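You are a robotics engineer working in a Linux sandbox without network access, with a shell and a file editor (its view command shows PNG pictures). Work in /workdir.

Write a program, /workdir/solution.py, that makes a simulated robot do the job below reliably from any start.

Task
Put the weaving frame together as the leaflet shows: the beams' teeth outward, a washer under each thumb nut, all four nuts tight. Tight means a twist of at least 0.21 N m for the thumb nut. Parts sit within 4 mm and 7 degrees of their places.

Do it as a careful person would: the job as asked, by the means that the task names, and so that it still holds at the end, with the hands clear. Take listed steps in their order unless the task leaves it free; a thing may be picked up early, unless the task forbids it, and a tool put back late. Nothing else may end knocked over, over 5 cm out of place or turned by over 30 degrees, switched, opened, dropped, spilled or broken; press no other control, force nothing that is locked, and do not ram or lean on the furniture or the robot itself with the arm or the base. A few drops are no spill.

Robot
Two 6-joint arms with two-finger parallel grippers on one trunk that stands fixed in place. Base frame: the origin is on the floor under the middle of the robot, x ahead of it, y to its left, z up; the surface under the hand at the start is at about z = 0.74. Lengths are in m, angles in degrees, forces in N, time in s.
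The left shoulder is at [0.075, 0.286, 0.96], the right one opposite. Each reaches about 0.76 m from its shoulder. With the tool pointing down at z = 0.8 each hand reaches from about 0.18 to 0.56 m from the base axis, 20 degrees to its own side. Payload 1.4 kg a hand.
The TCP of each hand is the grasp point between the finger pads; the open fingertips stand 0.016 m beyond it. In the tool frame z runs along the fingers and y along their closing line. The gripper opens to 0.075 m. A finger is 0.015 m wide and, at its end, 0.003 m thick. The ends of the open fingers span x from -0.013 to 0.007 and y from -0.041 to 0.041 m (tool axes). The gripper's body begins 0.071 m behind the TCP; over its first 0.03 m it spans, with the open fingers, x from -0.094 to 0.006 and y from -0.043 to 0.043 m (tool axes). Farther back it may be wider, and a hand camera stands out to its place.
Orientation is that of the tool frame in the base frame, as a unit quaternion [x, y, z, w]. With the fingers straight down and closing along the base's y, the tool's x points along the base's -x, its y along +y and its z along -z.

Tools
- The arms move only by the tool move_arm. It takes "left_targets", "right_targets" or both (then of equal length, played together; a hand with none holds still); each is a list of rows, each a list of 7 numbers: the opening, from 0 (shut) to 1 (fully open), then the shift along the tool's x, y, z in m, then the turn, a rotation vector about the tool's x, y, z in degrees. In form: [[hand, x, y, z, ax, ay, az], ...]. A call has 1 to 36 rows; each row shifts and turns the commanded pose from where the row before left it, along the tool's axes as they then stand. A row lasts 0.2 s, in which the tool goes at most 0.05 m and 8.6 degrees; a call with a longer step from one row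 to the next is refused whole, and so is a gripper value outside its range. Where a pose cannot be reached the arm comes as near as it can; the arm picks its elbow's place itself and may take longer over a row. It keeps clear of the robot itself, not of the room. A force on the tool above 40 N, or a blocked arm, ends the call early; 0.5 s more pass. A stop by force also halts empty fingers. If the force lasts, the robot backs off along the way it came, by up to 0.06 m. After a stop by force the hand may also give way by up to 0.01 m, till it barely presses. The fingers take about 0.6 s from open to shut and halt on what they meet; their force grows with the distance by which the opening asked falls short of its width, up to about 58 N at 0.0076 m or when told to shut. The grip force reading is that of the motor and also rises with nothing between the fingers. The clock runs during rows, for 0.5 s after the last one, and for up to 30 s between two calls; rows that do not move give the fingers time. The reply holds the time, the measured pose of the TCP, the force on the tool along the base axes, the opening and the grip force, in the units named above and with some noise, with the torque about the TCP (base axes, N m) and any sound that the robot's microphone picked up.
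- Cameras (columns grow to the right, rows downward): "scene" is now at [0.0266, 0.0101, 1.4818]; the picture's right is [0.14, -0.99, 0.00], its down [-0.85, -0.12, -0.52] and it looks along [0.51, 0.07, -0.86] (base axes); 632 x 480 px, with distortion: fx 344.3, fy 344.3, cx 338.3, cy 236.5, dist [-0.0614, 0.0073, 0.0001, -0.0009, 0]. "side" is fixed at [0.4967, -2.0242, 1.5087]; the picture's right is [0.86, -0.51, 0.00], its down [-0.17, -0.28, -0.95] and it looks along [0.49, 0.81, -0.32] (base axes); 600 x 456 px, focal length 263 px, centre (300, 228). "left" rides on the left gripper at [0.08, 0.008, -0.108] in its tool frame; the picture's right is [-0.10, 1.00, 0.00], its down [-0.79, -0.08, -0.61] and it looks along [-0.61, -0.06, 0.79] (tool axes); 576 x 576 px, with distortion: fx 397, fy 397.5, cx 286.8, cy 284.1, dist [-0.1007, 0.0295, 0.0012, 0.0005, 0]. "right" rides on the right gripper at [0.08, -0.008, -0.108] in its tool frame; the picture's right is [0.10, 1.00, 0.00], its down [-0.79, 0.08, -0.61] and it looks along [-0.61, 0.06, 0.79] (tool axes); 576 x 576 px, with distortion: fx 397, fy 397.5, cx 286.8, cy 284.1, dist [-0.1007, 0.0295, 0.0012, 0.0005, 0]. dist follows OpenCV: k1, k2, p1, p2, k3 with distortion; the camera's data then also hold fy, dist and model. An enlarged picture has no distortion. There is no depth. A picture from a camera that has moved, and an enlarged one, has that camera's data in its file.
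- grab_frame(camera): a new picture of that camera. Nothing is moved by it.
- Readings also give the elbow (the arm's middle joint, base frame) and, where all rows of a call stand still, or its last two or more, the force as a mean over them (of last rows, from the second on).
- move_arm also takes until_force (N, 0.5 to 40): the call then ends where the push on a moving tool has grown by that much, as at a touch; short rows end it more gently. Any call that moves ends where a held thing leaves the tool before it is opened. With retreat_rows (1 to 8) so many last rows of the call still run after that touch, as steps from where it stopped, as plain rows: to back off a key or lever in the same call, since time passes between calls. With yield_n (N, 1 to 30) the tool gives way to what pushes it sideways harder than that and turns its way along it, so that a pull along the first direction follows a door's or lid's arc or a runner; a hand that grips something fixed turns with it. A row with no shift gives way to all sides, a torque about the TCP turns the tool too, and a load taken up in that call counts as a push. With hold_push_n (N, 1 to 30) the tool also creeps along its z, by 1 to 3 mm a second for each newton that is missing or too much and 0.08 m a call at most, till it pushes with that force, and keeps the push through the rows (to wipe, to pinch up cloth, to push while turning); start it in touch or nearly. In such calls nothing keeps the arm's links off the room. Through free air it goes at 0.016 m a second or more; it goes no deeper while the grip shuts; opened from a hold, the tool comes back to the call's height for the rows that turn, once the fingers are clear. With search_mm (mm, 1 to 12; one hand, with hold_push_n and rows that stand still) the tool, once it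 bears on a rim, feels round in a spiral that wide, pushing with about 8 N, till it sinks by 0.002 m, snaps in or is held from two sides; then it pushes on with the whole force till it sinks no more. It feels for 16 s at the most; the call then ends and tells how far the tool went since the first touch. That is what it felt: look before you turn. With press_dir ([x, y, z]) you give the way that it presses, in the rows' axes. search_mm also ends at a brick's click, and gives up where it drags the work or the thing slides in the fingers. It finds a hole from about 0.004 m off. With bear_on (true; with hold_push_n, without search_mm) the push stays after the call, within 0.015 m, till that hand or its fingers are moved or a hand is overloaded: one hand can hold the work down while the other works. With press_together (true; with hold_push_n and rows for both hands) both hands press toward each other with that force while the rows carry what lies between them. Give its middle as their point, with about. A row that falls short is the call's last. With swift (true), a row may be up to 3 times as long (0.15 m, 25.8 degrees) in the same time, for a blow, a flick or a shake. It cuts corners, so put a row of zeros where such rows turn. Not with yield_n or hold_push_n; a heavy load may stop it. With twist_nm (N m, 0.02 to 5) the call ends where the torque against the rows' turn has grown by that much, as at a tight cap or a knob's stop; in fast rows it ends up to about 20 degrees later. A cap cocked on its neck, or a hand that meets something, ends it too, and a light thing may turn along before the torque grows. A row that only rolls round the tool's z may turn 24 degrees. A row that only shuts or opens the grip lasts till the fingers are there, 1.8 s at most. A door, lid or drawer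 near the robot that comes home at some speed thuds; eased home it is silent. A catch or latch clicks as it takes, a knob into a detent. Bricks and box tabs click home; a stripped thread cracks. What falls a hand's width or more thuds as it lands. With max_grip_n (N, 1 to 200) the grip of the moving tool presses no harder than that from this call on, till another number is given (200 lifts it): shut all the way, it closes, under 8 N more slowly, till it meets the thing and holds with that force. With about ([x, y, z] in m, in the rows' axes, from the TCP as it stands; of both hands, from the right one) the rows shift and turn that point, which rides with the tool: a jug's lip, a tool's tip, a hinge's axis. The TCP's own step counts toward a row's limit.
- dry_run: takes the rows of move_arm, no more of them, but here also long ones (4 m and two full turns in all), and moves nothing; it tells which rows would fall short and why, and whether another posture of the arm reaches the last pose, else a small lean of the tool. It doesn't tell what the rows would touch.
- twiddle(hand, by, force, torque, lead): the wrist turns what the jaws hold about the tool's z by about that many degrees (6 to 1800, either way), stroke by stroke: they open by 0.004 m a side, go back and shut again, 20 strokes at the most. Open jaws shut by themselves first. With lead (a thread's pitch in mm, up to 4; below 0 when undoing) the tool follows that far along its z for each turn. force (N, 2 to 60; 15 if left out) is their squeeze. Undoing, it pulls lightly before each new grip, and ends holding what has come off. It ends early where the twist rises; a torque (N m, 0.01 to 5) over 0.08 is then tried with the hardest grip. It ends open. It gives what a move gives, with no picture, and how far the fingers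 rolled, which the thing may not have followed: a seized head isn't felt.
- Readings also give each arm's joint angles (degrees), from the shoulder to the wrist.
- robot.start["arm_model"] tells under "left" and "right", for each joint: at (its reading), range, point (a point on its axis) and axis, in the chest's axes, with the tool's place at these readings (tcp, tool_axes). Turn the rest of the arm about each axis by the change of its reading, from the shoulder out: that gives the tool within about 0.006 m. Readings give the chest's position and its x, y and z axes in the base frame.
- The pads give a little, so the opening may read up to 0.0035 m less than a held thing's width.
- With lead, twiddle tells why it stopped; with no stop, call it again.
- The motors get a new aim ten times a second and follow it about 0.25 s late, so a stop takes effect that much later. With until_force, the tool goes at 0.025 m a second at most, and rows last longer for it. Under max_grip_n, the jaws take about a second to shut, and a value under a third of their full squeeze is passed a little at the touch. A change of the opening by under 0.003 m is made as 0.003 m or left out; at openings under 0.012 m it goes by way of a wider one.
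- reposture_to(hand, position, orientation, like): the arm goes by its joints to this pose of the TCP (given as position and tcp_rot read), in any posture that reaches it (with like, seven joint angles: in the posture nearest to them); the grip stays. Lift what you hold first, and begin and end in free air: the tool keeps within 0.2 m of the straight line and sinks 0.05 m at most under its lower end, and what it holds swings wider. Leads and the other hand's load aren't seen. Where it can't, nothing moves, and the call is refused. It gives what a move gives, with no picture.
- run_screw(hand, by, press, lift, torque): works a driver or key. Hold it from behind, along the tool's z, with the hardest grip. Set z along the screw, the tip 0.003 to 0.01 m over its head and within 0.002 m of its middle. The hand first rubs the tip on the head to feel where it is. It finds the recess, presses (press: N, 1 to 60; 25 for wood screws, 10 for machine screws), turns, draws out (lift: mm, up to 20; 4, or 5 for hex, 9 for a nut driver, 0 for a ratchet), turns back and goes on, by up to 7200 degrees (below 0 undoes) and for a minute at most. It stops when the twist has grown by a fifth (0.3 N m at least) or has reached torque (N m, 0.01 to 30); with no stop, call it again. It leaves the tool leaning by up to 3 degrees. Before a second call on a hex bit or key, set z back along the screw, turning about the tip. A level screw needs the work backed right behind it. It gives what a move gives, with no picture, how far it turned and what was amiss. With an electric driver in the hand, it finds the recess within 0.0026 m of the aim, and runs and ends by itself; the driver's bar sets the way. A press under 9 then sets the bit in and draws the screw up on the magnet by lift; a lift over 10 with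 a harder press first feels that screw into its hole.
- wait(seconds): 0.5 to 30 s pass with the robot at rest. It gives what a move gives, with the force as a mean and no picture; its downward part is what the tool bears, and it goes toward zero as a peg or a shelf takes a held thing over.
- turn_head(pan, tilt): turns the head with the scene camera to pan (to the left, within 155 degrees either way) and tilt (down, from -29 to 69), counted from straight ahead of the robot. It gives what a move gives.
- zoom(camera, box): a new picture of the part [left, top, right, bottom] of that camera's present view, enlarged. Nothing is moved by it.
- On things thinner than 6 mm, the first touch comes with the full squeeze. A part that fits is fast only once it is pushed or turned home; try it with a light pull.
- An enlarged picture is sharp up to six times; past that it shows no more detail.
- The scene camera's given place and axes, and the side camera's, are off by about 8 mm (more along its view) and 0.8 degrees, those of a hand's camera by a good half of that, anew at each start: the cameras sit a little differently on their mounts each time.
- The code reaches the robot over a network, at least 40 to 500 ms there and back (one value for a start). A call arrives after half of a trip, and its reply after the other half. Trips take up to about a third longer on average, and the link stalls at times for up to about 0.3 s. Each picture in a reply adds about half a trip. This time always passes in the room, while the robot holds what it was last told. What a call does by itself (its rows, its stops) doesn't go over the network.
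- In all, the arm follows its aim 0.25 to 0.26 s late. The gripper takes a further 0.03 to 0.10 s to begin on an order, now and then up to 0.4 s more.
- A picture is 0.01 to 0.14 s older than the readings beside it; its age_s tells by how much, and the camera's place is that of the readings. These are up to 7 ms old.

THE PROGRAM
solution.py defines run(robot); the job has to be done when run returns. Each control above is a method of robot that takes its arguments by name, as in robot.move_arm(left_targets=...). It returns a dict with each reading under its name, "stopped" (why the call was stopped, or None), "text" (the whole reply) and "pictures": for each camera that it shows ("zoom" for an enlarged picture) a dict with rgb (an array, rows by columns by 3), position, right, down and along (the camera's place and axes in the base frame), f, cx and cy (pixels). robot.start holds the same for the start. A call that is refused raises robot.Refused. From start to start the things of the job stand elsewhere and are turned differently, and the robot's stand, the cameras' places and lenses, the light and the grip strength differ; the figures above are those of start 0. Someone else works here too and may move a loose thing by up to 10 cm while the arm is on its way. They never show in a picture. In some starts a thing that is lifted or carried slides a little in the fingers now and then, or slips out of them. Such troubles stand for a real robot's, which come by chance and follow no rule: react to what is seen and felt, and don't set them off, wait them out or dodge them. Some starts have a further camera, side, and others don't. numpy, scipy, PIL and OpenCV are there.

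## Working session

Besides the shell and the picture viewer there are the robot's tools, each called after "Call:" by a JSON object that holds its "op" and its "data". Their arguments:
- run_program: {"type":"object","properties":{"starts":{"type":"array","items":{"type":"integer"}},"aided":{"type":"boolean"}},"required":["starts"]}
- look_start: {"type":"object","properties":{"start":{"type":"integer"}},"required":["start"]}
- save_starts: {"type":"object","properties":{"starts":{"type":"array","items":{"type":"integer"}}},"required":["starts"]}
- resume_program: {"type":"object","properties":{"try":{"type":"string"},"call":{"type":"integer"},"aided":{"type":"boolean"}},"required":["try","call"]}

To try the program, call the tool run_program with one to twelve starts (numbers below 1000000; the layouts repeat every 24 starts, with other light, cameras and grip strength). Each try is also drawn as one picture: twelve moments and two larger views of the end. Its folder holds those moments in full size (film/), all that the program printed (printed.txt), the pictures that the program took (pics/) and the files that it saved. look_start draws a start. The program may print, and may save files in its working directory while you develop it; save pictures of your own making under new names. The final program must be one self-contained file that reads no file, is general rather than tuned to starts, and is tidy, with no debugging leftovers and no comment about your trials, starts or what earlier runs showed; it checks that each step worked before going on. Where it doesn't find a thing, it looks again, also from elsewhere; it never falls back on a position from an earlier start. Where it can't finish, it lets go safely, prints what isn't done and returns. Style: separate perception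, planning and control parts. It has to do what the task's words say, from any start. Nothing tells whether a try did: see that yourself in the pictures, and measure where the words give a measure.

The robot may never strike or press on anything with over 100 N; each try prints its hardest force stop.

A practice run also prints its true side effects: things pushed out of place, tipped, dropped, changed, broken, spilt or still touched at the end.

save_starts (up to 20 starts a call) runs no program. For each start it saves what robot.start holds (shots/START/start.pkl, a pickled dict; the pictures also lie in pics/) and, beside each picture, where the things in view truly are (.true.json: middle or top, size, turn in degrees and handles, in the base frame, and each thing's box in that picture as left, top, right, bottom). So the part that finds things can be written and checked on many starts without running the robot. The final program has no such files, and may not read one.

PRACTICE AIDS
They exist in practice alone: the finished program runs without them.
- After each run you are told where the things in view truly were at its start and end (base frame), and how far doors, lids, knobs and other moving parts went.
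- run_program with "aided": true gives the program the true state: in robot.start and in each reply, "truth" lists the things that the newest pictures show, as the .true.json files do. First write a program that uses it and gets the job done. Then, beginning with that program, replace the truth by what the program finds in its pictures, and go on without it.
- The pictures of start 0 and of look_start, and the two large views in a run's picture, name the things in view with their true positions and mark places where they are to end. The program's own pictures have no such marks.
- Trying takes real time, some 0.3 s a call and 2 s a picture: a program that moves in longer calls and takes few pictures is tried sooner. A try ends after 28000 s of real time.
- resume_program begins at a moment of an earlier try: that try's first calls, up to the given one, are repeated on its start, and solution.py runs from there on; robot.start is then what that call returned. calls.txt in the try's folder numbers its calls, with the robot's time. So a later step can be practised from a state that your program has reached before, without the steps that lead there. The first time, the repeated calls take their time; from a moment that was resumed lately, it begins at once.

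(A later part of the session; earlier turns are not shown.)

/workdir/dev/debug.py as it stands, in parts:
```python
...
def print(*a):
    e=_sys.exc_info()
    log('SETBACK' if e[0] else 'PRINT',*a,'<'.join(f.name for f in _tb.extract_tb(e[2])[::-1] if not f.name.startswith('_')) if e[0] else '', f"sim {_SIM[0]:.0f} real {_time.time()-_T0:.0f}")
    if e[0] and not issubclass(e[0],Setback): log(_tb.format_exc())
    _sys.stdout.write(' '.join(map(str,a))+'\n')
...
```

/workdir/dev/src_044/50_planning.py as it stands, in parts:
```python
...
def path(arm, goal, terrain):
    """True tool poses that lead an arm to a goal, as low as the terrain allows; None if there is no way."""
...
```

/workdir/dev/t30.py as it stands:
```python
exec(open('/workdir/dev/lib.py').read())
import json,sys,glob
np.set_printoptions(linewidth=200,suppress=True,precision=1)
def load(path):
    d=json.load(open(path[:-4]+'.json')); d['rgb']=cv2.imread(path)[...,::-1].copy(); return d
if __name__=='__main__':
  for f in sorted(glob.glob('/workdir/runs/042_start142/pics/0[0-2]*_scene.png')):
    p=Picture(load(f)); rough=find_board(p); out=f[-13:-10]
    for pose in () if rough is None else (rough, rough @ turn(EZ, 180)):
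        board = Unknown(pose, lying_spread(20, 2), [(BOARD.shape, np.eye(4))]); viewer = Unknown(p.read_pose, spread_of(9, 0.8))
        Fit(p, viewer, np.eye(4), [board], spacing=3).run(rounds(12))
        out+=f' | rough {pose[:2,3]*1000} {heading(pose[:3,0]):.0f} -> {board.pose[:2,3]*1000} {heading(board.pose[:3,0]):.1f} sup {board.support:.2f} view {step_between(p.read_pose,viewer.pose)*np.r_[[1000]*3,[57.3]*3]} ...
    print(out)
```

View /workdir/runs/045_start153/film.png

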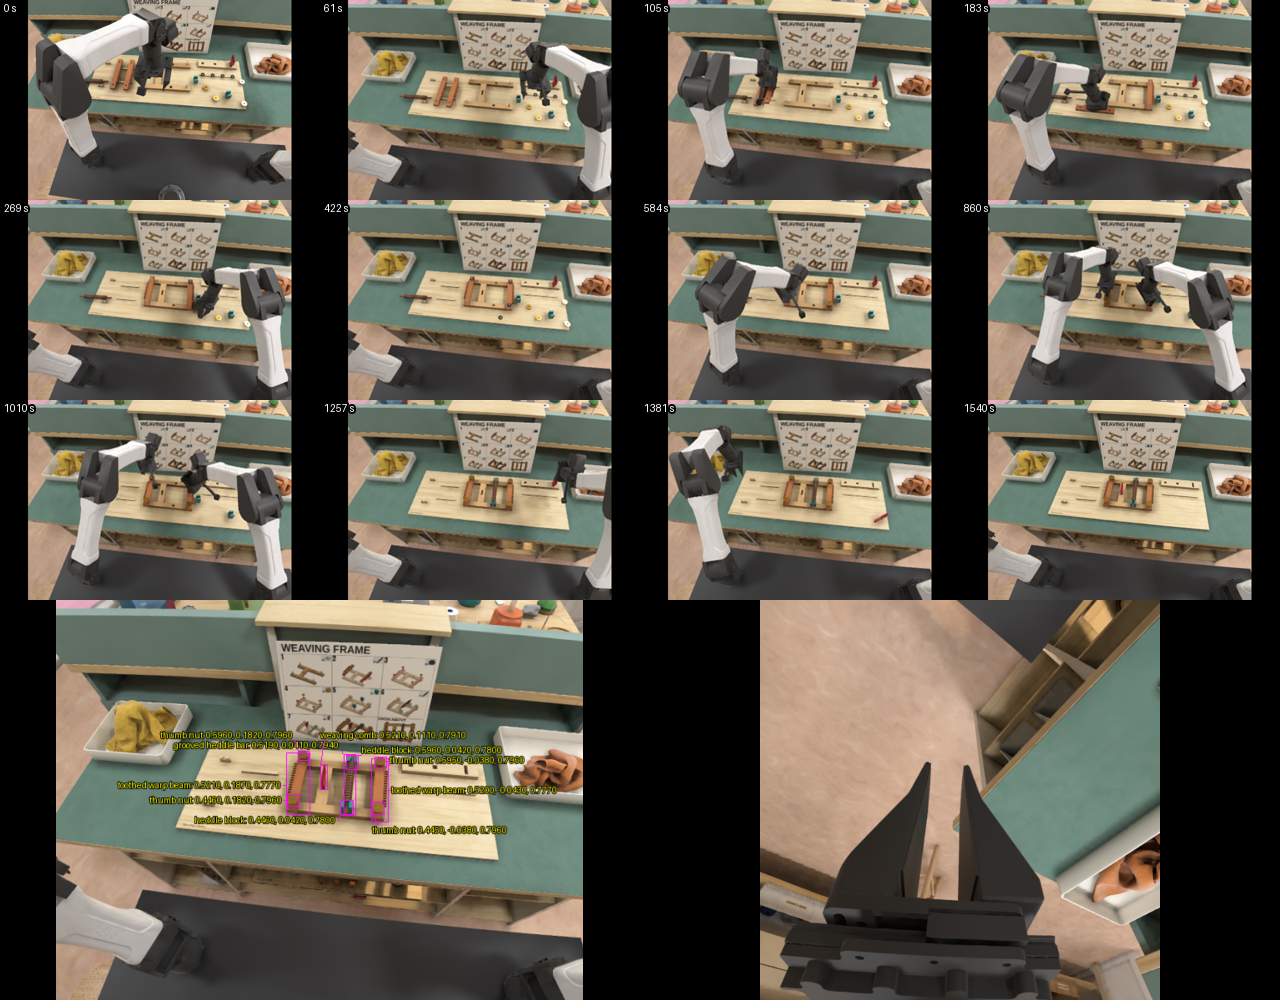

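```bash
cd /workdir; cat > dev/ends045.py <<'E'
import numpy as np
# true end states of run 045: beams, blocks, bar, comb (x, y, z, yaw), nuts (x, y, z)
D={
166:([(.476,.333,.777,89),(.473,.103,.777,-91)],[(.549,.187,.78,90),(.399,.189,.78,-91)],(.472,.188,.794,-90),(.475,.258,.791,89),[(.548,.107,.796),(.4,.329,.796),(.55,.327,.796),(.398,.109,.796)]),
167:([(.521,-.043,.777,-90),(.519,.186,.777,90)],[(.445,.041,.78,-90),(.595,.042,.78,90)],(.52,.041,.794,-90),(.52,.111,.791,90),[(.595,-.039,.796),(.594,.181,.796),(.445,-.039,.796),(.444,.181,.796)]),
159:([(.421,.005,.777,-90),(.417,.235,.777,91)],[(.494,.091,.78,91),(.345,.089,.78,91)],(.418,.09,.794,-89),(.418,.161,.791,-90),[(.495,.011,.796),(.493,.231,.796),(.345,.01,.796),(.343,.23,.796)]),
160:([(.518,-.096,.777,-91),(.524,.133,.777,89)],[(.445,-.01,.78,-91),(.595,-.013,.78,-91)],(.519,-.011,.794,-91),(.522,.059,.791,-91),[(.598,.127,.796),(.593,-.093,.796),(.444,-.09,.796),(.448,.13,.796)]),
161:([(.518,.057,.777,-92),(.523,.287,.777,89)],[(.445,.144,.78,89),(.595,.141,.78,-91)],(.519,.142,.794,-91),(.522,.212,.791,-92),[(.599,.281,.796),(.444,.064,.796),(.594,.061,.796),(.449,.284,.796)]),
162:([(.415,-.045,.777,-91),(.419,.185,.777,89)],[(.342,.041,.78,90),(.491,.04,.78,-90)],(.416,.04,.794,89),(.418,.11,.791,-91),[(.493,.179,.796),(.491,-.041,.796),(.341,-.039,.796),(.343,.181,.796)]),
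164:([(.524,-.092,.777,-89),(.519,.137,.777,91)],[(.597,-.006,.78,91),(.447,-.009,.78,-89)],(.52,-.008,.794,91),(.521,.062,.791,-89),[(.448,-.089,.796),(.594,.134,.796),(.598,-.086,.796),(.444,.131,.796)]),
145:([(.53,.057,.777,-89),(.524,.286,.777,91)],[(.452,.14,.78,-89),(.602,.144,.78,-89)],(.525,.142,.794,91),(.525,.212,.791,-89),[(.599,.283,.796),(.604,.063,.796),(.454,.06,.796),(.449,.28,.796)]),
147:([(.526,.009,.777,-91),(.527,.238,.777,90)],[(.45,.094,.78,-90),(.601,.093,.78,-90)],(.523,.093,.794,90),(.525,.164,.791,-90),[(.601,.233,.796),(.6,.013,.796),(.45,.014,.796),(.451,.234,.796)]),
148:([(.468,-.043,.777,-91),(.472,.186,.777,89)],[(.394,.043,.78,-91),(.544,.041,.78,89)],(.468,.042,.794,89),(.471,.112,.791,-91),[(.546,.181,.796),(.396,.183,.796),(.393,-.037,.796),(.543,-.039,.796)]),
150:([(.524,.004,.777,-90),(.522,.233,.777,90)],[(.598,.089,.78,90),(.448,.088,.78,-90)],(.524,.09,.794,90),(.523,.158,.791,-90),[(.597,.229,.796),(.598,.009,.796),(.448,.008,.796),(.447,.228,.796)]),
153:([(.52,-.043,.777,-91),(.521,.187,.777,90)],[(.596,.042,.78,90),(.446,.042,.78,90)],(.519,.041,.794,-90),(.521,.111,.791,-90),[(.596,.182,.796),(.595,-.038,.796),(.446,.182,.796),(.445,-.038,.796)]),
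}
w=lambda a,p:(a+p/2)%p-p/2
for s,(be,bl,bar,comb,nuts) in D.items():
    n=np.array(nuts)[:,:2]; c=n.mean(0); m=np.sign(n-c)*[.075,.11]
    th=np.arctan2(np.sum(m[:,0]*(n-c)[:,1]-m[:,1]*(n-c)[:,0]),np.sum(m*(n-c))); R=np.array([[np.cos(th),-np.sin(th)],[np.sin(th),np.cos(th)]])
    loc=lambda p:(np.array(p[:2])-c)@R*1000; t=np.degrees(th); out=[]
    for b in be: k=np.sign(loc(b)[1]); out.append(('beam',np.linalg.norm(loc(b)-[0,k*115]),abs(w(b[3]-t-90*k,360))))
    for b in bl: k=np.sign(loc(b)[0]); out.append(('block',np.linalg.norm(loc(b)-[k*75,-30]),abs(w(b[3]-t-90,180))))
    out.append(('bar',np.linalg.norm(loc(bar)-[0,-30]),abs(w(bar[3]-t-90,180)))); out.append(('comb',np.linalg.norm(loc(comb)-[0,40]),abs(w(comb[3]-t-90,180))))
    print(s,*[f'{a} {d:.1f}mm/{g:.1f}' for a,d,g in out])
E
python3 dev/ends045.py; cat src/67_screwing.py; diff <(sed -n '/^class Screw/,/^class Job/p' runs/040_start63/solution.py) <(sed -n '/^class Screw/,/^class Job/p' solution.py) | head -20
```

```text
166 beam 0.8mm/0.4 beam 0.2mm/0.4 block 0.4mm/0.6 block 0.4mm/0.4 bar 1.7mm/0.6 comb 0.6mm/0.4
167 beam 1.5mm/0.2 beam 0.1mm/0.2 block 0.5mm/0.2 block 0.9mm/0.2 bar 0.4mm/0.2 comb 0.6mm/0.2
159 beam 1.2mm/0.5 beam 1.2mm/0.5 block 0.3mm/0.5 block 1.2mm/0.5 bar 1.3mm/0.5 comb 0.8mm/0.5
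160 beam 0.6mm/0.2 beam 1.0mm/0.2 block 0.2mm/0.2 block 0.1mm/0.2 bar 1.2mm/0.2 comb 0.7mm/0.2
161 beam 1.1mm/0.7 beam 1.1mm/0.3 block 0.9mm/0.3 block 0.8mm/0.3 bar 1.9mm/0.3 comb 0.6mm/0.7
162 beam 0.8mm/0.4 beam 0.8mm/0.4 block 0.4mm/0.6 block 1.0mm/0.6 bar 0.7mm/0.4 comb 0.6mm/0.4
164 beam 1.0mm/0.1 beam 0.5mm/0.1 block 0.5mm/0.1 block 0.4mm/0.1 bar 1.6mm/0.1 comb 0.9mm/0.1
145 beam 1.1mm/0.3 beam 0.5mm/0.3 block 0.2mm/0.3 block 0.9mm/0.3 bar 2.2mm/0.3 comb 0.8mm/0.3
147 beam 1.2mm/0.7 beam 1.0mm/0.3 block 0.4mm/0.3 block 0.7mm/0.3 bar 2.4mm/0.3 comb 0.9mm/0.3
148 beam 0.1mm/0.2 beam 1.4mm/0.2 block 0.1mm/0.2 block 0.1mm/0.2 bar 1.1mm/0.2 comb 1.0mm/0.2
150 beam 1.0mm/0.3 beam 0.5mm/0.3 block 0.4mm/0.3 block 0.4mm/0.3 bar 2.0mm/0.3 comb 0.9mm/0.3
153 beam 0.1mm/0.8 beam 0.1mm/0.2 block 0.6mm/0.2 block 0.6mm/0.2 bar 1.7mm/0.2 comb 1.1mm/0.2
# ======================================================================================
# Control: screwing the nuts down
# ======================================================================================
class Screwing:
    """Runs one nut down its stud and tightens it, with the other hand holding the base."""
    TWIST = 0.36       # N m, on top of what is read while the nut runs freely
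    STIFFNESS = 0.025  # N m per degree, once it is seated
    PITCH = 1 * MM
    MOST_TURNS = 14
    LEANING = 8 * MM   # how far the holding hand aims below the base's top
    OPEN, SHUT = NUT.widths[0] + 9 * MM, NUT.widths[0] - 5 * MM

    def __init__(self, hands, nut):
        self.hands, self.scene, self.eyes, self.nut = hands, hands.scene, hands.eyes, nut
        self.plan = Turning(self.scene, hands.arms, nut)
        if not np.isfinite(self.plan.cost):
            raise Setback("a nut cannot be reached for turning")
        self.arm, self.helper = self.plan.arm, self.plan.arm.partner
        self.height = nut.local[2, 3] - NUT.places[nut.place][2, 3]
        self.turned = 0.0

    def run(self):
        self.hold_base()
        self.approach()
        self.run_down()
        self.tighten()
        self.arm.glide(self.tool_at(self.angle(), 0.012))
        self.measure()
        self.arm.glide(shifted(self.arm.pose, EZ * 0.02))
        self.helper.glide(shifted(self.helper.pose, EZ * 0.04))
        if self.height > 2.5 * MM:
            raise Setback("a nut has stuck above its washer")
        self.nut.tight = True

    def tool_at(self, angle, lift=0.0):
        """The turning hand's pose at an angle of its stroke."""
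        stud = self.scene.place_pose(NUT, self.nut.place)
        return shifted(stud @ turn(EZ, -angle) @ self.plan.grasp, EZ * (self.height + lift))

    def arc(self, start, end, degrees, lift=0.0):
        """The rows for a part of the stroke."""
        angles = np.linspace(start, end, int(abs(end - start) / degrees) + 2)[1:]
        return self.arm.rows([self.tool_at(angle, lift) for angle in angles], 0.03, degrees * 1.05)

    def angle(self):
        """How far along its stroke the turning hand is."""
        middle = self.plan.span / 2
        return middle + wrapped(heading(self.tool_at(middle)[:3, 1]) - heading(self.arm.pose[:3, 1]))

    def holding_pose(self, height):
        return shifted(self.scene.base.pose @ self.plan.hold, EZ * height)

    def hold_base(self):
        self.helper.grip = 0.0
        self.hands.bring(self.helper, self.holding_pose(0.035))
        self.eyes.look(self.helper, self.scene.base)
        self.helper.glide(self.holding_pose(5 * MM), 2 * MM)
        self.helper.press(self.holding_pose(-self.LEANING), 0.003)

    def approach(self):
        self.arm.grip = self.OPEN
        self.arm.travel(self.tool_at(0, 0.03), self.scene.terrain())
        if not self.measure():
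            self.nut.set_loose()
            raise Setback("the nut does not show on its stud")
        self.arm.glide(self.tool_at(0, 0.012), 2 * MM)
        self.arm.glide(self.tool_at(0), 1.5 * MM, 0.006)
        self.measure()

    def measure(self):
        """Looks how high the nut stands on its stud; returns whether it shows."""
        nut = self.nut
        nut.spread = spread_of((0.3, 0.3, 1), (0.5, 0.5, 6))
        if self.eyes.look(self.arm, nut) < STILL_THERE:
            return False
        seen = inverse(NUT.places[nut.place]) @ nut.local
        sight = apply(inverse(nut.pose), (self.arm.pose @ self.arm.mount)[:3, 3]) @ seen[:3, :3].T
        self.height = seen[2, 3] - sight[2] * (seen[:2, 3] @ sight[:2]) / (sight[:2] @ sight[:2])
        nut.local = NUT.places[nut.place] @ at(z=self.height / MM, yaw=heading(seen[:3, 0]))
        return True

    def count(self, degrees):
        """Takes note of a turn of the nut, after which its flats lie along the fingers."""
        self.turned += max(degrees, 30)
        if self.turned > self.MOST_TURNS * 360:
            raise Setback("a nut does not come tight")
        self.height = max(self.height - degrees / 360 * self.PITCH, 0)
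        flats = heading(self.plan.grasp[:3, 1]) - heading(NUT.grasps[0][:3, 1]) - self.angle()
        self.nut.local = NUT.places[self.nut.place] @ at(z=self.height / MM, yaw=flats)

    def go_back(self):
        """Brings the open fingers to the start of a stroke."""
        arm = self.arm
        if arm.stopped:
            self.helper.press(self.holding_pose(-self.LEANING), 0.004)
        if arm.grip < self.OPEN or self.angle() > 5:
            arm.play([arm.grip_row(self.OPEN)] + self.arc(self.angle(), 0, 24.1), 0.55, swift=True)
        if gap(arm.pose, self.tool_at(0))[0] > 2 * MM:
            arm.glide(self.tool_at(0), 2 * MM)

    def run_down(self):
        """Quick strokes, until the nut is about half a turn from its seat."""
        arm, span = self.arm, self.plan.span
        while (strokes := int(min((self.height / self.PITCH - 0.3) * 360, 600) // span)) > 0:
            self.go_back()
            rows = []
            for _ in range(strokes):
                rows += [arm.grip_row(self.SHUT)] + self.arc(0, span, 24.1, -0.7 * MM)
                rows += [arm.grip_row(self.OPEN)] + self.arc(span, 0, 24.1)
            arm.play(rows, 0.55, swift=True, twist_nm=self.TWIST)
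            if arm.stopped:
                arm.grip = self.SHUT
                return
            self.count(strokes * span)
            self.measure()

    def tighten(self):
        """Turns the nut on in steps and feels the twist after each, until that is high enough."""
        arm, span, twists = self.arm, self.plan.span, []
        missing, nearly = self.TWIST, 0
        while missing > 0 and nearly < 5:   # a weak grip slips over the nut's corners just short of the full twist
            self.go_back()
            arm.set_grip(0, 200)
            if not -4.5 * MM < arm.opening - NUT.widths[0] < 2.5 * MM:
                raise Setback("the fingers did not close on the nut")
            angle = 0.0
            while angle < span and missing > 0 and not arm.stopped:
                ahead = min(angle + np.clip(missing / self.STIFFNESS, 3, 15), span)
                arm.play(self.arc(angle, ahead, 8.1, -0.7 * MM), 0)
                twists.append(arm.twist)
                missing = self.TWIST + np.clip(np.median(twists[:7]), 0.03, 0.2) - arm.twist
                angle, nearly = ahead, nearly + (missing < 0.08)
            self.count(angle)
        arm.set_grip(self.OPEN)
```

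```bash
cd /workdir; cat src/70_job.py; cat src/34_tracking.py
```

```text
# ======================================================================================
# The job
# ======================================================================================
class Job:
    """Works through the leaflet's steps; after a setback it starts again from what it then sees."""
    MOST_SETBACKS = 24
    MOST_STALLS = 8    # setbacks in a row with nothing done between them
    MOST_MOVES = 12    # for one place

    def __init__(self, robot):
        self.robot, self.scene = robot, Scene()
        self.arms = [Arm(robot, side) for side in ("left", "right")]
        self.arms[0].partner, self.arms[1].partner = self.arms[::-1]
        self.eyes = Eyes(robot, self.scene)
        self.hands = Hands(self.scene, self.arms, self.eyes)
        self.calibrated = False
        self.troubles = (Setback, robot.Refused, ValueError, IndexError, cv2.error)

    def to_do(self):
        """What is left, in the leaflet's order: a kind for each vacant place, and each nut that is not tight."""
        left = []
        for kind in STEPS:
            left += [kind] * len(self.scene.vacant(kind))
            left += [nut for nut in self.scene.seated(NUT) if kind is NUT and not nut.tight]
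        return left

    def look_over(self):
        """Takes the hands out of the way and finds everything afresh."""
        self.hands.clear()
        if self.scene.board is None:
            self.eyes.find_board()
            self.calibrated = False
        self.eyes.survey()
        for arm in () if self.calibrated else self.arms:
            self.hands.calibrate(arm)
        self.calibrated = True

    def fill(self, kind):
        """Fills one of a kind's places."""
        scene, arms, vacant = self.scene, self.arms, self.scene.vacant(kind)
        for _ in range(self.MOST_MOVES):
            if not scene.loose(kind):
                self.seek(kind)
            elif move := (kind is BEAM and making_room(scene, arms) or next_move(scene, arms, kind)
                          or fetching(scene, arms, kind)):
                self.hands.carry(move)
            else:
                for part in scene.loose(kind):
                    scene.doubt(part)
                raise Setback(f"no {kind.name} can be taken to its place")
            if scene.vacant(kind) != vacant:
                return
        raise Setback(f"no {kind.name} gets to its place")

    def seek(self, kind):
        """Looks for a missing part: under those that lean on something, or else from other sides."""
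        if move := uncovering(self.scene, self.arms, kind):
            self.hands.carry(move)
            self.look_over()
        else:
            self.hands.search(kind)

    def work(self):
        """Goes on until a look over the finished frame shows nothing left to do."""
        stalls = 0
        for _ in range(self.MOST_SETBACKS):
            try:
                self.look_over()
                if not self.to_do():
                    return
                while self.to_do():
                    step = self.to_do()[0]
                    if isinstance(step, Kind):
                        self.fill(step)
                    else:
                        Screwing(self.hands, step).run()
                    stalls = 0
            except self.troubles as setback:
                print(f"Looking again: {setback}.")
                for arm in self.arms:
                    arm.misses.append(arm.pose)
                stalls += 1
                self.calibrated &= stalls != 3
                if stalls == self.MOST_STALLS:
                    return

    def report(self):
        left = [f"a {step.name} is not in its place" if isinstance(step, Kind) else "a nut is not tight"
                for step in self.to_do()]
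        print("Not done: " + "; ".join(left) + "." if left else "The weaving frame is put together.")


def run(robot):
    job = Job(robot)
    try:
        job.work()
    finally:
        with contextlib.suppress(*job.troubles):
            job.hands.clear()
        job.report()
# ======================================================================================
# Perception: keeping the scene and the hands up to date
# ======================================================================================
class Setback(Exception):
    """A step has not worked out; the scene has to be looked over again."""


def obstacles(picture, camera, scene):
    """A height map of what stands beside and behind the board: wherever the bench's own colour is hidden."""
    terrain = Terrain()
    cells = np.stack(np.mgrid[0:Terrain.SIZE[0]:2, 0:Terrain.SIZE[1]:2], -1) * Terrain.CELL + Terrain.CORNER
    points = np.insert(cells, 2, BENCH_TOP, axis=2)
    local = apply(inverse(scene.board.pose), points)
    beyond = (np.abs(local[..., :2]) - BOARD_HALF).max(-1)
    logs = np.log(picture.shows(camera, points) + 3)
    tint = logs[..., [0, 2]] - logs[..., 1:2]
    bench = np.median(tint[(beyond > 0.01) & (beyond < 0.03)], 0)
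    hidden_bench = (np.linalg.norm(tint - bench, axis=2) > 0.17) & (beyond > 0.012) & (local[..., 0] > -0.12)
    for part in scene.parts:
        corners = picture.project(apply(inverse(camera) @ part.pose, part.kind.shape.corners))
        outline = picture.meets(camera, corners, BENCH_TOP)
        hull = cv2.convexHull(((outline[:, 1::-1] - Terrain.CORNER[::-1]) / Terrain.CELL / 2).astype(np.int32))
        hidden_bench &= cv2.fillConvexPoly(np.ones(beyond.shape, np.uint8), hull, 0) > 0
    taken = cv2.morphologyEx(hidden_bench.astype(np.uint8), cv2.MORPH_OPEN, np.ones((7, 7))) > 0
    behind = (local[..., 0] > BOARD_HALF[0]) & (np.abs(local[..., 1]) < BOARD_HALF[1]) | (local[..., 0] > 0.3)
    inward = cv2.distanceTransform(taken.astype(np.uint8), cv2.DIST_L2, 3) * 2 * Terrain.CELL
    heights = BENCH_TOP + taken * np.where(behind, 0.36, np.clip(0.04 + inward, 0.062, 0.11))
    heights[(cells[..., 0] < 0.12) & (np.abs(cells[..., 1]) < 0.17)] = 1.3   # the robot's own trunk
    terrain.heights[:] = np.kron(heights, np.ones((2, 2)))
    return terrain


def finger_mount(pictures, mount):
    """The hand camera's pose in the tool frame, corrected by where the open fingertips show in its pictures."""
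    lens = pictures[0]
    grey = np.max([picture.smooth.max(2) for picture in pictures], axis=0)   # only the fingers are dark in all
    tips = np.array([[5.5, -38.8, 16], [5.5, 38.8, 16]]) * MM
    roots = np.array([[0, -42, -40], [0, 42, -40]]) * MM
    back, rays = inverse(mount), []
    for tip, root in zip(tips, roots):
        expected, neck, inside = lens.project(apply(back, [tip, tip * [1, 1.05, 0], root]))
        ahead = unit(expected - neck)
        across = np.array([ahead[1], -ahead[0]])
        along, aside = np.arange(-70, 50, 0.2), np.arange(-50, 50, 0.2)
        grid = expected + along[:, None, None] * ahead + aside[:, None] * across
        patch = cv2.remap(grey, grid.astype(np.float32), None, cv2.INTER_LINEAR)
        level = np.percentile(patch, (5, 80)) @ (0.55, 0.45)
        labels = cv2.connectedComponents((patch < level).astype(np.uint8))[1]
        finger = labels == np.bincount(labels[0], labels[0] > 0).argmax()
        end = np.flatnonzero(finger.any(1)).max()
        section = aside[finger[max(end - 14, 0)]]
        if end > len(along) - 5 or not 5 < np.ptp(section) < 14:
            return None
        rays.append(unit(lens.rays(expected + along[end] * ahead + section.mean() * across)[0]) @ mount[:3, :3].T)
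    planes = [np.eye(3) - np.outer(ray, ray) for ray in rays]
    position = np.linalg.solve(sum(planes), sum(plane @ tip for plane, tip in zip(planes, tips)))
    return frame(position, mount[:3, :3]) if np.linalg.norm(position - mount[:3, 3]) < 0.025 else None


class Eyes:
    """Takes pictures and brings the scene and the arms' calibration up to date with them."""
    TILE = np.array([158, 120])

    def __init__(self, robot, scene):
        self.robot, self.scene = robot, scene

    def picture(self, camera, box=None):
        if box is None:
            return self.robot.grab_frame(camera=camera)["pictures"][camera]
        return self.robot.zoom(camera=camera, box=[int(edge) for edge in box])["pictures"]["zoom"]

    def find_board(self):
        """Turns the head to the board and fixes the board's pose, which all else is measured against."""
        for pan, tilt in ((8, 57), (35, 55), (-25, 55), (8, 40)):
            self.robot.turn_head(pan=pan, tilt=tilt)
            picture = Picture(self.picture("scene"))
            fits = [Fit(picture, Unknown(picture.read_pose, spread_of(9, 0.8)), np.eye(4),
                        [Unknown(rough @ spin, lying_spread(20, 2), [(BOARD.shape, np.eye(4))])], spacing=3)
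                    for rough in rough_boards(picture) for spin in about(EZ, 180)]
            best = max((fit.run(rounds(12)) for fit in fits), key=lambda fit: fit.viewer.support, default=None)
            if best is not None and best.viewer.support > 0.42:
                self.scene.board = Body(BOARD, best.things[0].pose)
                self.robot.turn_head(pan=heading(self.scene.board.pose[:3, 3] - best.viewer.pose[:3, 3]), tilt=57)
                return
        raise Setback("the board is not in sight")

    def survey(self):
        """Finds the base and all loose parts with the scene camera."""
        scene = self.scene
        whole = Picture(self.picture("scene"))
        board = Unknown(scene.board.pose, None, [(BOARD.shape, np.eye(4))])
        viewer = Unknown(whole.read_pose, spread_of(12, 1))
        Fit(whole, viewer, np.eye(4), [board], spacing=3).run(rounds(20))
        region = level_grid(scene.board.pose @ at(10), 0.23, 0.55, 0.01).reshape(-1, 3)
        pixels = whole.project(apply(inverse(viewer.pose), region))
        low, high = np.maximum(pixels.min(0), 0), np.minimum(pixels.max(0), [whole.width, whole.height])
        counts = np.ceil((high - low - 8) / (self.TILE - 8)).astype(int)
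        corners = itertools.product(*(np.linspace(a, b, n) for a, b, n in zip(low, high - self.TILE, counts)))
        close = mosaic([self.picture("scene", np.r_[corner, corner + self.TILE]) for corner in corners])
        Fit(close, viewer, np.eye(4), [board]).run(rounds(12))
        if board.support < 0.35:
            scene.board = None
            raise Setback("the board does not show where it was")
        set_white(close, viewer.pose, scene.board.pose)
        finder = Finder(close, viewer.pose, scene.board)
        self.find_base(finder)
        for part in scene.seated(BAR) + scene.seated(BLOCK) + scene.seated(COMB):   # nothing holds these down
            finder.take_in([scene.base] + [other for other in scene.seated() if other is not part])
            if finder.judge(part.kind, part.pose, True, 1.5)[0] < LIKELY:
                part.set_loose()
        earlier = scene.loose()
        scene.parts = [part for part in scene.parts if part not in earlier]
        self.find_parts(finder, earlier)
        scene.surroundings = obstacles(whole, viewer.pose, scene)

    def find_base(self, finder):
        scene = self.scene
        base = scene.base or Body(BASE, scene.board.pose @ BASE.holders[0])
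        pieces = [(BASE.shape, np.eye(4))] + [(part.kind.shape, part.local) for part in scene.seated()]
        found = finder.find_frame(pieces, base.pose)
        if found.presence < 0.5:
            raise Setback("the base is not in sight")
        scene.base, base.local, base.spread = base, found.pose, lying_spread(1, 1.5)

    def find_parts(self, finder, earlier=(), kinds=(BEAM, COMB, BLOCK, BAR, NUT, WASHER)):
        """Adds to the scene the missing parts that a finder can see."""
        scene = self.scene
        for kind in kinds:
            seats = [scene.place_pose(kind, place) @ at(z=kind.thread / MM) for place in scene.vacant(kind)]
            guesses = [(pose, True, 0.15) for pose in seats + [scene.board.pose @ holder for holder in kind.holders]]
            guesses += [(part.pose, part.level, 0.0) for part in earlier if part.kind is kind]
            doubted = [spot for other, spot in scene.doubted if other is kind]
            if scene.missing(kind):
                for part in finder.find(kind, scene.missing(kind), [scene.base] + scene.parts, guesses, doubted):
                    scene.parts.append(part)
                    scene.seat(part)

    def screens(self, arm, camera):
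        """What hides the bench from a hand's camera: the hands, and what this one holds."""
        screens = [(arm.shape, inverse(arm.mount), 2.5 * MM)]
        screens.append((arm.partner.shape, inverse(camera) @ arm.partner.pose, 6 * MM))
        if arm.load is not None:
            screens.append((arm.load.kind.shape, inverse(arm.mount) @ arm.load.local, 1.5 * MM))
        return screens

    def look(self, arm, focus=None, pressing=False):
        """Goes over a new picture of a hand's camera; if that does not fit, over another, once the hand rests."""
        with contextlib.suppress(Setback):
            return self.go_over(arm, Picture(self.picture(arm.side)), focus, pressing)
        arm.note(self.robot.wait(seconds=0.5))
        return self.go_over(arm, Picture(self.picture(arm.side)), focus, pressing)

    def go_over(self, arm, picture, focus=None, pressing=False):
        """Updates the hand, its load and the things in its picture; returns the focus's mark.

        A hand that presses on something bends, so the arm's calibration does not learn from it.
        """
        scene = self.scene
        tool, spread = arm.calibration.estimate()
        spread = spread + spread_of(2, 0.5) * pressing
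        bodies = [scene.board, scene.base] + scene.loose() + [p for p in scene.seated() if p is focus]
        bodies = [b for b in bodies if b in (scene.board, scene.base)
                  or picture.may_show(b.kind.shape, inverse(tool @ arm.mount) @ b.pose)]

        def prepared(start, freedom=0.2):
            things = [Unknown(b.pose, self.leeway(b, b is focus, freedom), [(b.kind.shape, np.eye(4))]) for b in bodies]
            things[1].pieces += [(p.kind.shape, p.local) for p in scene.seated() if p is not focus]
            viewer = Unknown(tool, spread)
            viewer.pose = start
            return Fit(picture, viewer, arm.mount, things, self.screens(arm, start @ arm.mount))

        doubt = 3 * picture.focal[0] / 0.17 * math.sqrt(np.trace(spread[:3, :3]) / 3 + (0.8 * MM) ** 2)
        fit = prepared(tool).run(rounds(doubt + picture.focal[0] / 60))
        if doubt > 25 or fit.viewer.support < 0.33:
            starts = prepared(tool).sweep(min(max(2 * doubt, 40), 130))[:7 if doubt > 60 else 3]
            starts = [prepared(start, 0).run(rounds(14) + rounds(30)).viewer.pose for start in starts]
            fit = max([fit] + [prepared(start).run(rounds(14)) for start in starts], key=lambda f: f.viewer.support)
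        if fit.things[1].outline > 65 and fit.things[1].presence < LIKELY:
            wider = prepared(tool, 3).run(rounds(30))
            if wider.things[1].presence > max(fit.things[1].presence + 0.15, LIKELY):
                fit = wider
        if fit.viewer.support < 0.25 and fit.viewer.count > 40:
            raise Setback(f"the {arm.side} hand's picture does not match the scene")
        if fit.things[1].outline > 65 and fit.things[1].presence < FAINT:
            raise Setback("the base is not where it was")
        if not pressing:
            arm.calibration.learn(fit.viewer.pose, fit.viewer.spread)
        arm.bend = step_between(arm.calibration.estimate()[0], fit.viewer.pose)
        camera = fit.viewer.pose @ arm.mount
        picture.white = arm.lens.white
        covers = [(b.kind.shape, inverse(camera) @ b.pose, 2 * MM) for b in bodies + scene.seated()]
        set_white(picture, camera, scene.board.pose, fit.screens + covers[1:])
        arm.lens.white, arm.view = picture.white, picture
        marks = {}
        for body, thing in zip(bodies[1:], fit.things[1:]):
            marks[body] = thing.presence
            if body is focus and body.kind is BAR:   # its rounded sides make poor edges against something dark
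                filling = bar_flanks(picture, inverse(camera) @ thing.pose, fit.screens) @ (1, -1)
                marks[body] = max(thing.presence, 0.8 * filling)
            if marks[body] > (STILL_THERE if body is focus else LIKELY):
                body.put(thing.pose, body.carrier)
                body.spread = thing.spread
        if arm.load is not None:
            marks[arm.load] = self.fit_load(arm, picture, camera)
        if marks.get(focus, 0.0) > FAINT and focus.kind is BAR:
            screens = fit.screens[:2] + [cover for cover in covers if cover[0] is BLOCK.shape]
            slide = bar_slide(picture, inverse(camera) @ focus.pose, screens, range(-15, 16), ends=True)
            focus.local = focus.local @ slide
        return marks.get(focus, 0.0)

    @staticmethod
    def leeway(body, in_focus, freedom):
        """The covariance that a body starts a fit with, if things may have moved by `freedom` mm; a bar rolls."""
        if body.kind is BOARD or not freedom:
            return None
        shift = max(freedom, 3 if body.kind is BAR and body.level else in_focus)
        turning = math.degrees(shift * MM / body.kind.shape.radius)
        return body.spread + (lying_spread if body.level else spread_of)(shift, turning)

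    def fit_load(self, arm, picture, camera):
        """Updates how the load sits in the fingers, where it may have slid; returns its mark."""
        load, scene = arm.load, self.scene
        screens = [(arm.shape, inverse(arm.mount), 0.8 * MM)]
        screens += [(body.kind.shape, inverse(camera) @ body.pose, -0.2 * MM)
                    for body in [scene.board, scene.base] + scene.seated()]
        shape, back = load.kind.shape, inverse(arm.mount)

        def fitted(start, spread):
            part = Unknown(load.local, spread, [(shape, np.eye(4))])
            part.pose = start
            Fit(picture, Unknown(np.eye(4)), arm.mount, [part], screens, 3).run(rounds(7))
            return part

        pivot = EZ * 0.012
        falling = np.r_[arm.pose[2, :3] * [1, 0, 1], 0, 0, 0]
        swinging = np.r_[np.cross(EY, load.local[:3, 3] - pivot), EY]
        sliding = np.array([falling * 4 * MM, np.r_[EZ, 0, 0, 0] * 1.5 * MM, swinging * 0.2])
        sliding = sliding.T @ sliding
        part = fitted(load.local, load.spread + sliding * 0.003 + spread_of(0.05, 0.2))
        if part.count < 16:   # it is hidden, so nothing speaks against it
            return LIKELY
        relief, rough = Relief(picture, 2), []
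        shifts = np.array(list(itertools.product((-1, 0, 1), range(-16, 17))), np.int32)
        for tilt in np.arange(-6, 7) * 2.2 * MM / shape.radius:
            pose = turned_about(load.local, pivot, EY * tilt)
            trace = Trace(picture, shape, back @ pose, screens + [(shape, back @ pose, -0.1 * MM)], 4)
            if len(trace):
                scores = relief.match([trace], shifts)
                slide = shifts[scores.argmax(), 1] * relief.step / picture.focal[1] * apply(back, pivot)[2]
                rough.append((scores.max(), shifted(pose, arm.mount[:3, 1] * [slide, 0, slide])))
        for pose in [load.local] + [pose for _, pose in sorted(rough, key=lambda item: -item[0])[:3]]:
            slid = fitted(pose, load.spread + sliding + spread_of(0.4, 1))
            margin = 0.1 + 0.015 * gap(part.pose, slid.pose)[1]
            if slid.presence > max(part.presence + margin, LIKELY):
                part = slid
        if part.presence > STILL_THERE:
            load.local, load.spread = part.pose, part.spread
        return part.presence

    def finder(self, arm, least=LIKELY):
        """A finder for a hand's last picture."""
        camera = arm.pose @ arm.mount
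        return Finder(arm.view, camera, self.scene.board, self.screens(arm, camera), least)

    def find_again(self, arm, part):
        """Searches a hand's last picture for a loose part that is not as it was thought to be; True if it shows."""
        scene, finder = self.scene, self.finder(arm)
        others = [scene.base] + [p for p in scene.loose() + scene.seated() if p is not part]
        found = finder.find(part.kind, 1, others, [(part.pose, part.level, 0.0)])
        for body in found:
            part.local, part.level, part.spread = body.local, body.level, body.spread
        return bool(found)
```

```bash
cd /workdir; cat runs/045_start160/printed.txt; cat dev/sheetpics.py; cat dev/picsreplay.py; ls runs/045_start160/pics | head -20; ls runs/045_start160/pics | wc -l; awk '{print $4}' runs/045_start160/calls.txt | uniq -c | awk '$2=="zoom"||$2=="wait"' | wc -l; grep -n "wait" runs/045_start160/calls.txt; awk '$4=="zoom"{if(!p)print $0; p=1;next}{p=0}' runs/045_start160/calls.txt
```

```text
Looking again: the base is not where it was.
Looking again: the base is not where it was.
Looking again: the base is not where it was.
Looking again: the base is not where it was.
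Looking again: the base is not where it was.
The weaving frame is put together.
# sheetpics.py RUN FROM TO [size]
import cv2,numpy as np,glob,os,sys
n=lambda f:int(os.path.basename(f).split('_')[0]); S=int(sys.argv[4]) if len(sys.argv)>4 else 300
fs=[f for f in sorted(glob.glob(f'/workdir/runs/{sys.argv[1]}/pics/*.png'),key=n) if int(sys.argv[2])<=n(f)<=int(sys.argv[3]) and 'zoom' not in f]
ims=[]
for f in fs:
    im=cv2.resize(cv2.imread(f),(S,S),interpolation=cv2.INTER_AREA); cv2.putText(im,os.path.basename(f)[:-4],(4,16),0,0.5,(0,255,255),2); ims.append(im)
c=1500//S; ims+=[ims[0]*0]*(-len(ims)%c)
cv2.imwrite('/workdir/pics/s.png',np.concatenate([np.concatenate(ims[i:i+c],1) for i in range(0,len(ims),c)]))
# replays a clean run's saved pictures: exec, then job=make('042_start142',142)
exec(open('/workdir/dev/t30.py').read().split("if __name__")[0])
class Pics:
    class Refused(Exception): pass
    def __init__(s,run,start):
        s.start=pickle.load(open(f'/workdir/shots/{start}/start.pkl','rb'))
        s.files=sorted(glob.glob(f'/workdir/runs/{run}/pics/*.png'),key=lambda f:int(os.path.basename(f).split('_')[0])); s.files=[f for f in s.files if not os.path.basename(f).startswith('000')]; s.i=0
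    def seek(s,n): s.i=[int(os.path.basename(f).split('_')[0]) for f in s.files].index(n)
    def grab_frame(s,camera,**k):
        f=s.files[s.i]; s.i+=1; assert camera in f,(camera,f); return {'pictures':{camera:load(f)}}
    def zoom(s,**k): return s.grab_frame('zoom')
    def turn_head(s,**k): pass
    def shot(s,arm,n):
        s.seek(n); p=Picture(s.grab_frame(arm.side)['pictures'][arm.side]); return p.read_pose@inverse(arm.mount0),p
def make(run,start):
    job=Job(Pics(run,start))
    for a in job.arms: a.mount0=a.mount.copy()
    return job
def parked(arm):
    side=1 if arm.side=='left' else -1
    arm.reading=frame((0.12,0.51*side,1.0),turn(EZ,60*side)[:3,:3]@DOWN); arm.calibration.follow(arm.reading)
U=np.r_[[1000]*3,[57.3]*3]
000_left.json
000_left.png
000_right.json
000_right.png
000_scene.json
000_scene.png
000_side.json
000_side.png
006_scene.json
006_scene.png
008_scene.json
008_scene.png
009_zoom.json
009_zoom.png
010_zoom.json
010_zoom.png
011_zoom.json
011_zoom.png
012_zoom.json
012_zoom.png
664
13
550:550 1191.5 s wait
570:570 1223.8 s wait
589:589 1254.7 s wait
625:625 1356.5 s wait
643:643 1386.5 s wait
8 17.0 s zoom
224 426.8 s zoom
556 1201.6 s zoom
575 1232.7 s zoom
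594 1263.6 s zoom
629 1363.8 s zoom
648 1395.4 s zoom
794 1638.8 s zoom
```

View /workdir/runs/045_start160/film.png

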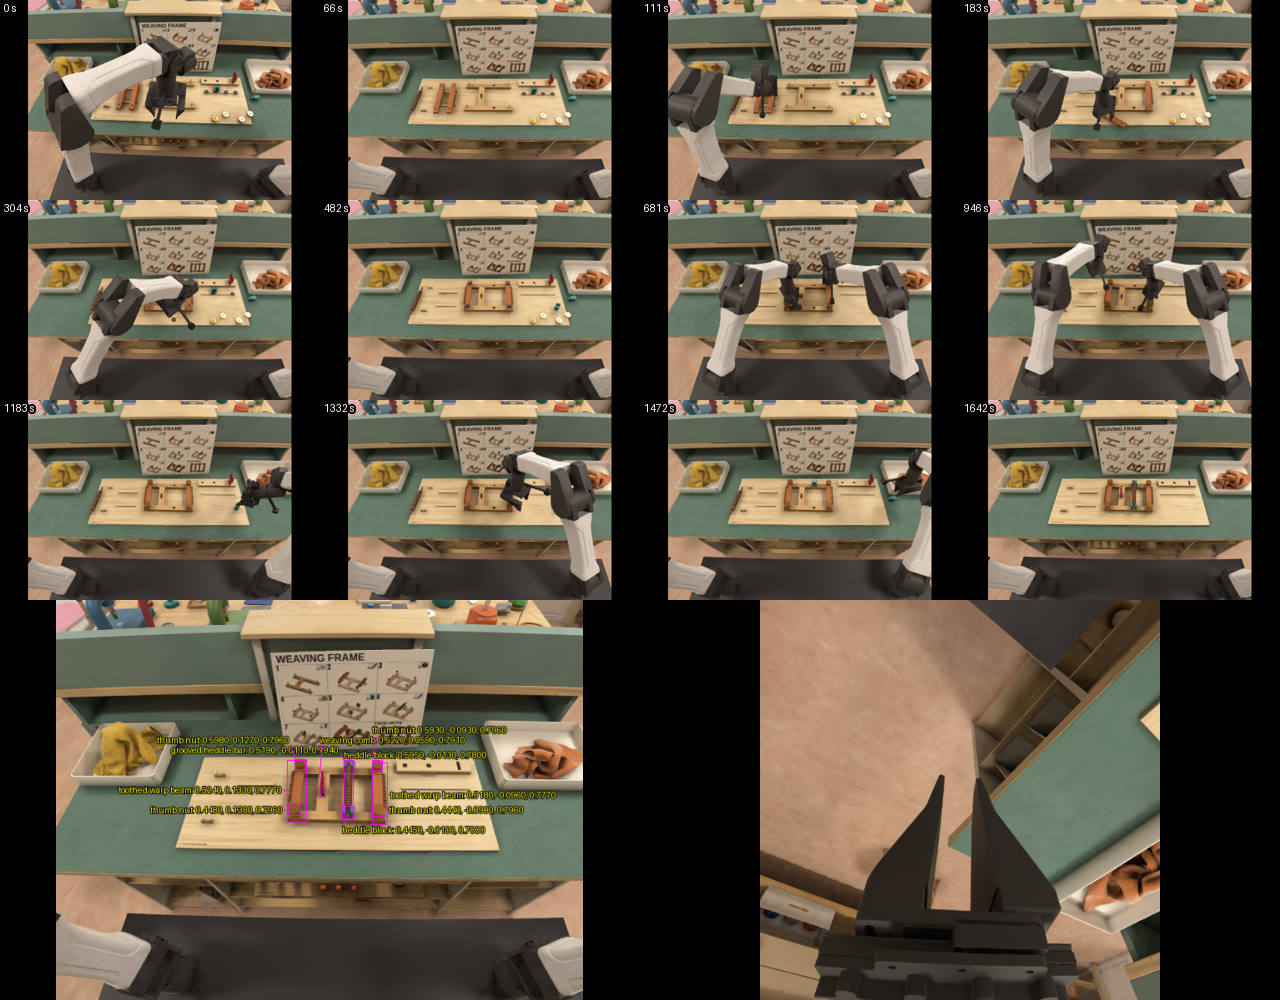

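```bash
cd /workdir; sed -n 540,660p runs/045_start160/calls.txt | awk '{printf "%s:%s ", $1,$4}'; echo; ls runs/045_start160/pics | grep -E '^(54[0-9]|55[0-2]|56[5-9]|57[0-1]|58[5-9]|590|62[0-6]|63[7-9]|64[0-4]|65[5-9]|66[0-9]).*png' | tr '\n' ' '; python3 - <<'E'
import cv2,numpy as np,glob,os
n=lambda f:int(os.path.basename(f).split('_')[0])
fs=[f for f in sorted(glob.glob('/workdir/runs/045_start160/pics/*right.png'),key=n) if 540<=n(f)<=668]
print([n(f) for f in fs])
S=300; ims=[]
for f in fs[:25]:
    im=cv2.resize(cv2.imread(f),(S,S),interpolation=cv2.INTER_AREA); cv2.putText(im,os.path.basename(f)[:-4],(4,16),0,0.5,(0,255,255),2); ims.append(im)
c=5; ims+=[ims[0]*0]*(-len(ims)%c)
cv2.imwrite('/workdir/pics/s.png',np.concatenate([np.concatenate(ims[i:i+c],1) for i in range(0,len(ims),c)]))
E
```

```text
540:move_arm 541:move_arm 542:move_arm 543:move_arm 544:grab_frame 545:move_arm 546:grab_frame 547:move_arm 548:move_arm 549:grab_frame 550:wait 551:grab_frame 552:move_arm 553:move_arm 554:move_arm 555:grab_frame 556:zoom 557:zoom 558:zoom 559:zoom 560:zoom 561:zoom 562:zoom 563:zoom 564:move_arm 565:grab_frame 566:move_arm 567:grab_frame 568:move_arm 569:grab_frame 570:wait 571:grab_frame 572:move_arm 573:move_arm 574:grab_frame 575:zoom 576:zoom 577:zoom 578:zoom 579:zoom 580:zoom 581:zoom 582:zoom 583:move_arm 584:grab_frame 585:move_arm 586:grab_frame 587:move_arm 588:grab_frame 589:wait 590:grab_frame 591:move_arm 592:move_arm 593:grab_frame 594:zoom 595:zoom 596:zoom 597:zoom 598:zoom 599:zoom 600:zoom 601:zoom 602:move_arm 603:grab_frame 604:move_arm 605:grab_frame 606:move_arm 607:grab_frame 608:move_arm 609:grab_frame 610:move_arm 611:grab_frame 612:move_arm 613:move_arm 614:grab_frame 615:move_arm 616:grab_frame 617:move_arm 618:grab_frame 619:move_arm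 620:grab_frame 621:move_arm 622:grab_frame 623:move_arm 624:grab_frame 625:wait 626:grab_frame 627:move_arm 628:grab_frame 629:zoom 630:zoom 631:zoom 632:zoom 633:zoom 634:zoom 635:zoom 636:zoom 637:move_arm 638:grab_frame 639:move_arm 640:grab_frame 641:move_arm 642:grab_frame 643:wait 644:grab_frame 645:move_arm 646:move_arm 647:grab_frame 648:zoom 649:zoom 650:zoom 651:zoom 652:zoom 653:zoom 654:zoom 655:zoom 656:move_arm 657:grab_frame 658:move_arm 659:grab_frame 660:move_arm 
542_left.png 549_right.png 567_left.png 570_left.png 589_left.png 620_right.png 622_right.png 625_scene.png 626_zoom.png 637_right.png 639_right.png 641_right.png 644_scene.png 656_left.png 658_left.png 660_left.png 662_left.png 665_right.png 667_right.png 669_right.png [549, 595, 597, 600, 602, 616, 618, 620, 622, 635, 637, 639, 641, 665, 667]
```

```bash
cd /workdir; ls runs/045_start160/pics | grep png | sort -n | awk -F_ '$1>=700 && $1<=900' | grep -v zoom | tr '\n' ' '
```

```text
709_right.png 711_right.png 715_right.png 718_right.png 720_right.png 722_right.png 726_right.png 728_right.png 730_right.png 732_right.png 735_right.png 737_right.png 739_right.png 741_right.png 743_right.png 746_right.png 749_right.png 751_right.png 758_right.png 761_right.png 763_right.png 765_right.png 769_right.png 771_right.png 773_right.png 776_right.png 779_right.png 781_right.png 783_right.png 785_right.png 787_right.png 790_right.png 793_left.png 795_left.png 797_left.png 801_left.png 803_left.png 805_left.png 807_left.png 809_left.png 811_left.png 814_left.png 818_right.png 820_right.png 826_right.png 829_right.png 831_right.png 833_right.png 835_right.png 837_right.png 839_right.png 841_right.png 844_right.png 848_scene.png 
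```

```bash
cd /workdir; python3 - <<'E'
import cv2,numpy as np,glob,os
n=lambda f:int(os.path.basename(f).split('_')[0])
fs=sorted(glob.glob('/workdir/runs/045_start160/pics/*.png'),key=n); fs=[f for f in fs if n(f)>0]
calls=[l.split() for l in open('/workdir/runs/045_start160/calls.txt')]
pc=[int(c[0]) for c in calls if c[3] in('grab_frame','zoom')]
print(len(fs),len(pc))
m=dict(zip(pc,fs))
want=[544,546,549,551,565,567,569,571,584,586,588,590,620,622,624,638,640,642,657,659]
print([(w,os.path.basename(m[w])) for w in want])
S=300; ims=[]
for w in want:
    f=m[w]; im=cv2.resize(cv2.imread(f),(S,S),interpolation=cv2.INTER_AREA); cv2.putText(im,f'{w} '+os.path.basename(f)[:-4],(4,16),0,0.5,(0,255,255),2); ims.append(im)
c=4; ims+=[ims[0]*0]*(-len(ims)%c)
cv2.imwrite('/workdir/pics/s.png',np.concatenate([np.concatenate(ims[i:i+c],1) for i in range(0,len(ims),c)]))
E
```

```text
328 328
[(544, '595_right.png'), (546, '597_right.png'), (549, '600_right.png'), (551, '602_right.png'), (565, '616_right.png'), (567, '618_right.png'), (569, '620_right.png'), (571, '622_right.png'), (584, '635_right.png'), (586, '637_right.png'), (588, '639_right.png'), (590, '641_right.png'), (620, '672_right.png'), (622, '674_right.png'), (624, '676_right.png'), (638, '690_right.png'), (640, '692_right.png'), (642, '694_right.png'), (657, '709_right.png'), (659, '711_right.png')]
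```

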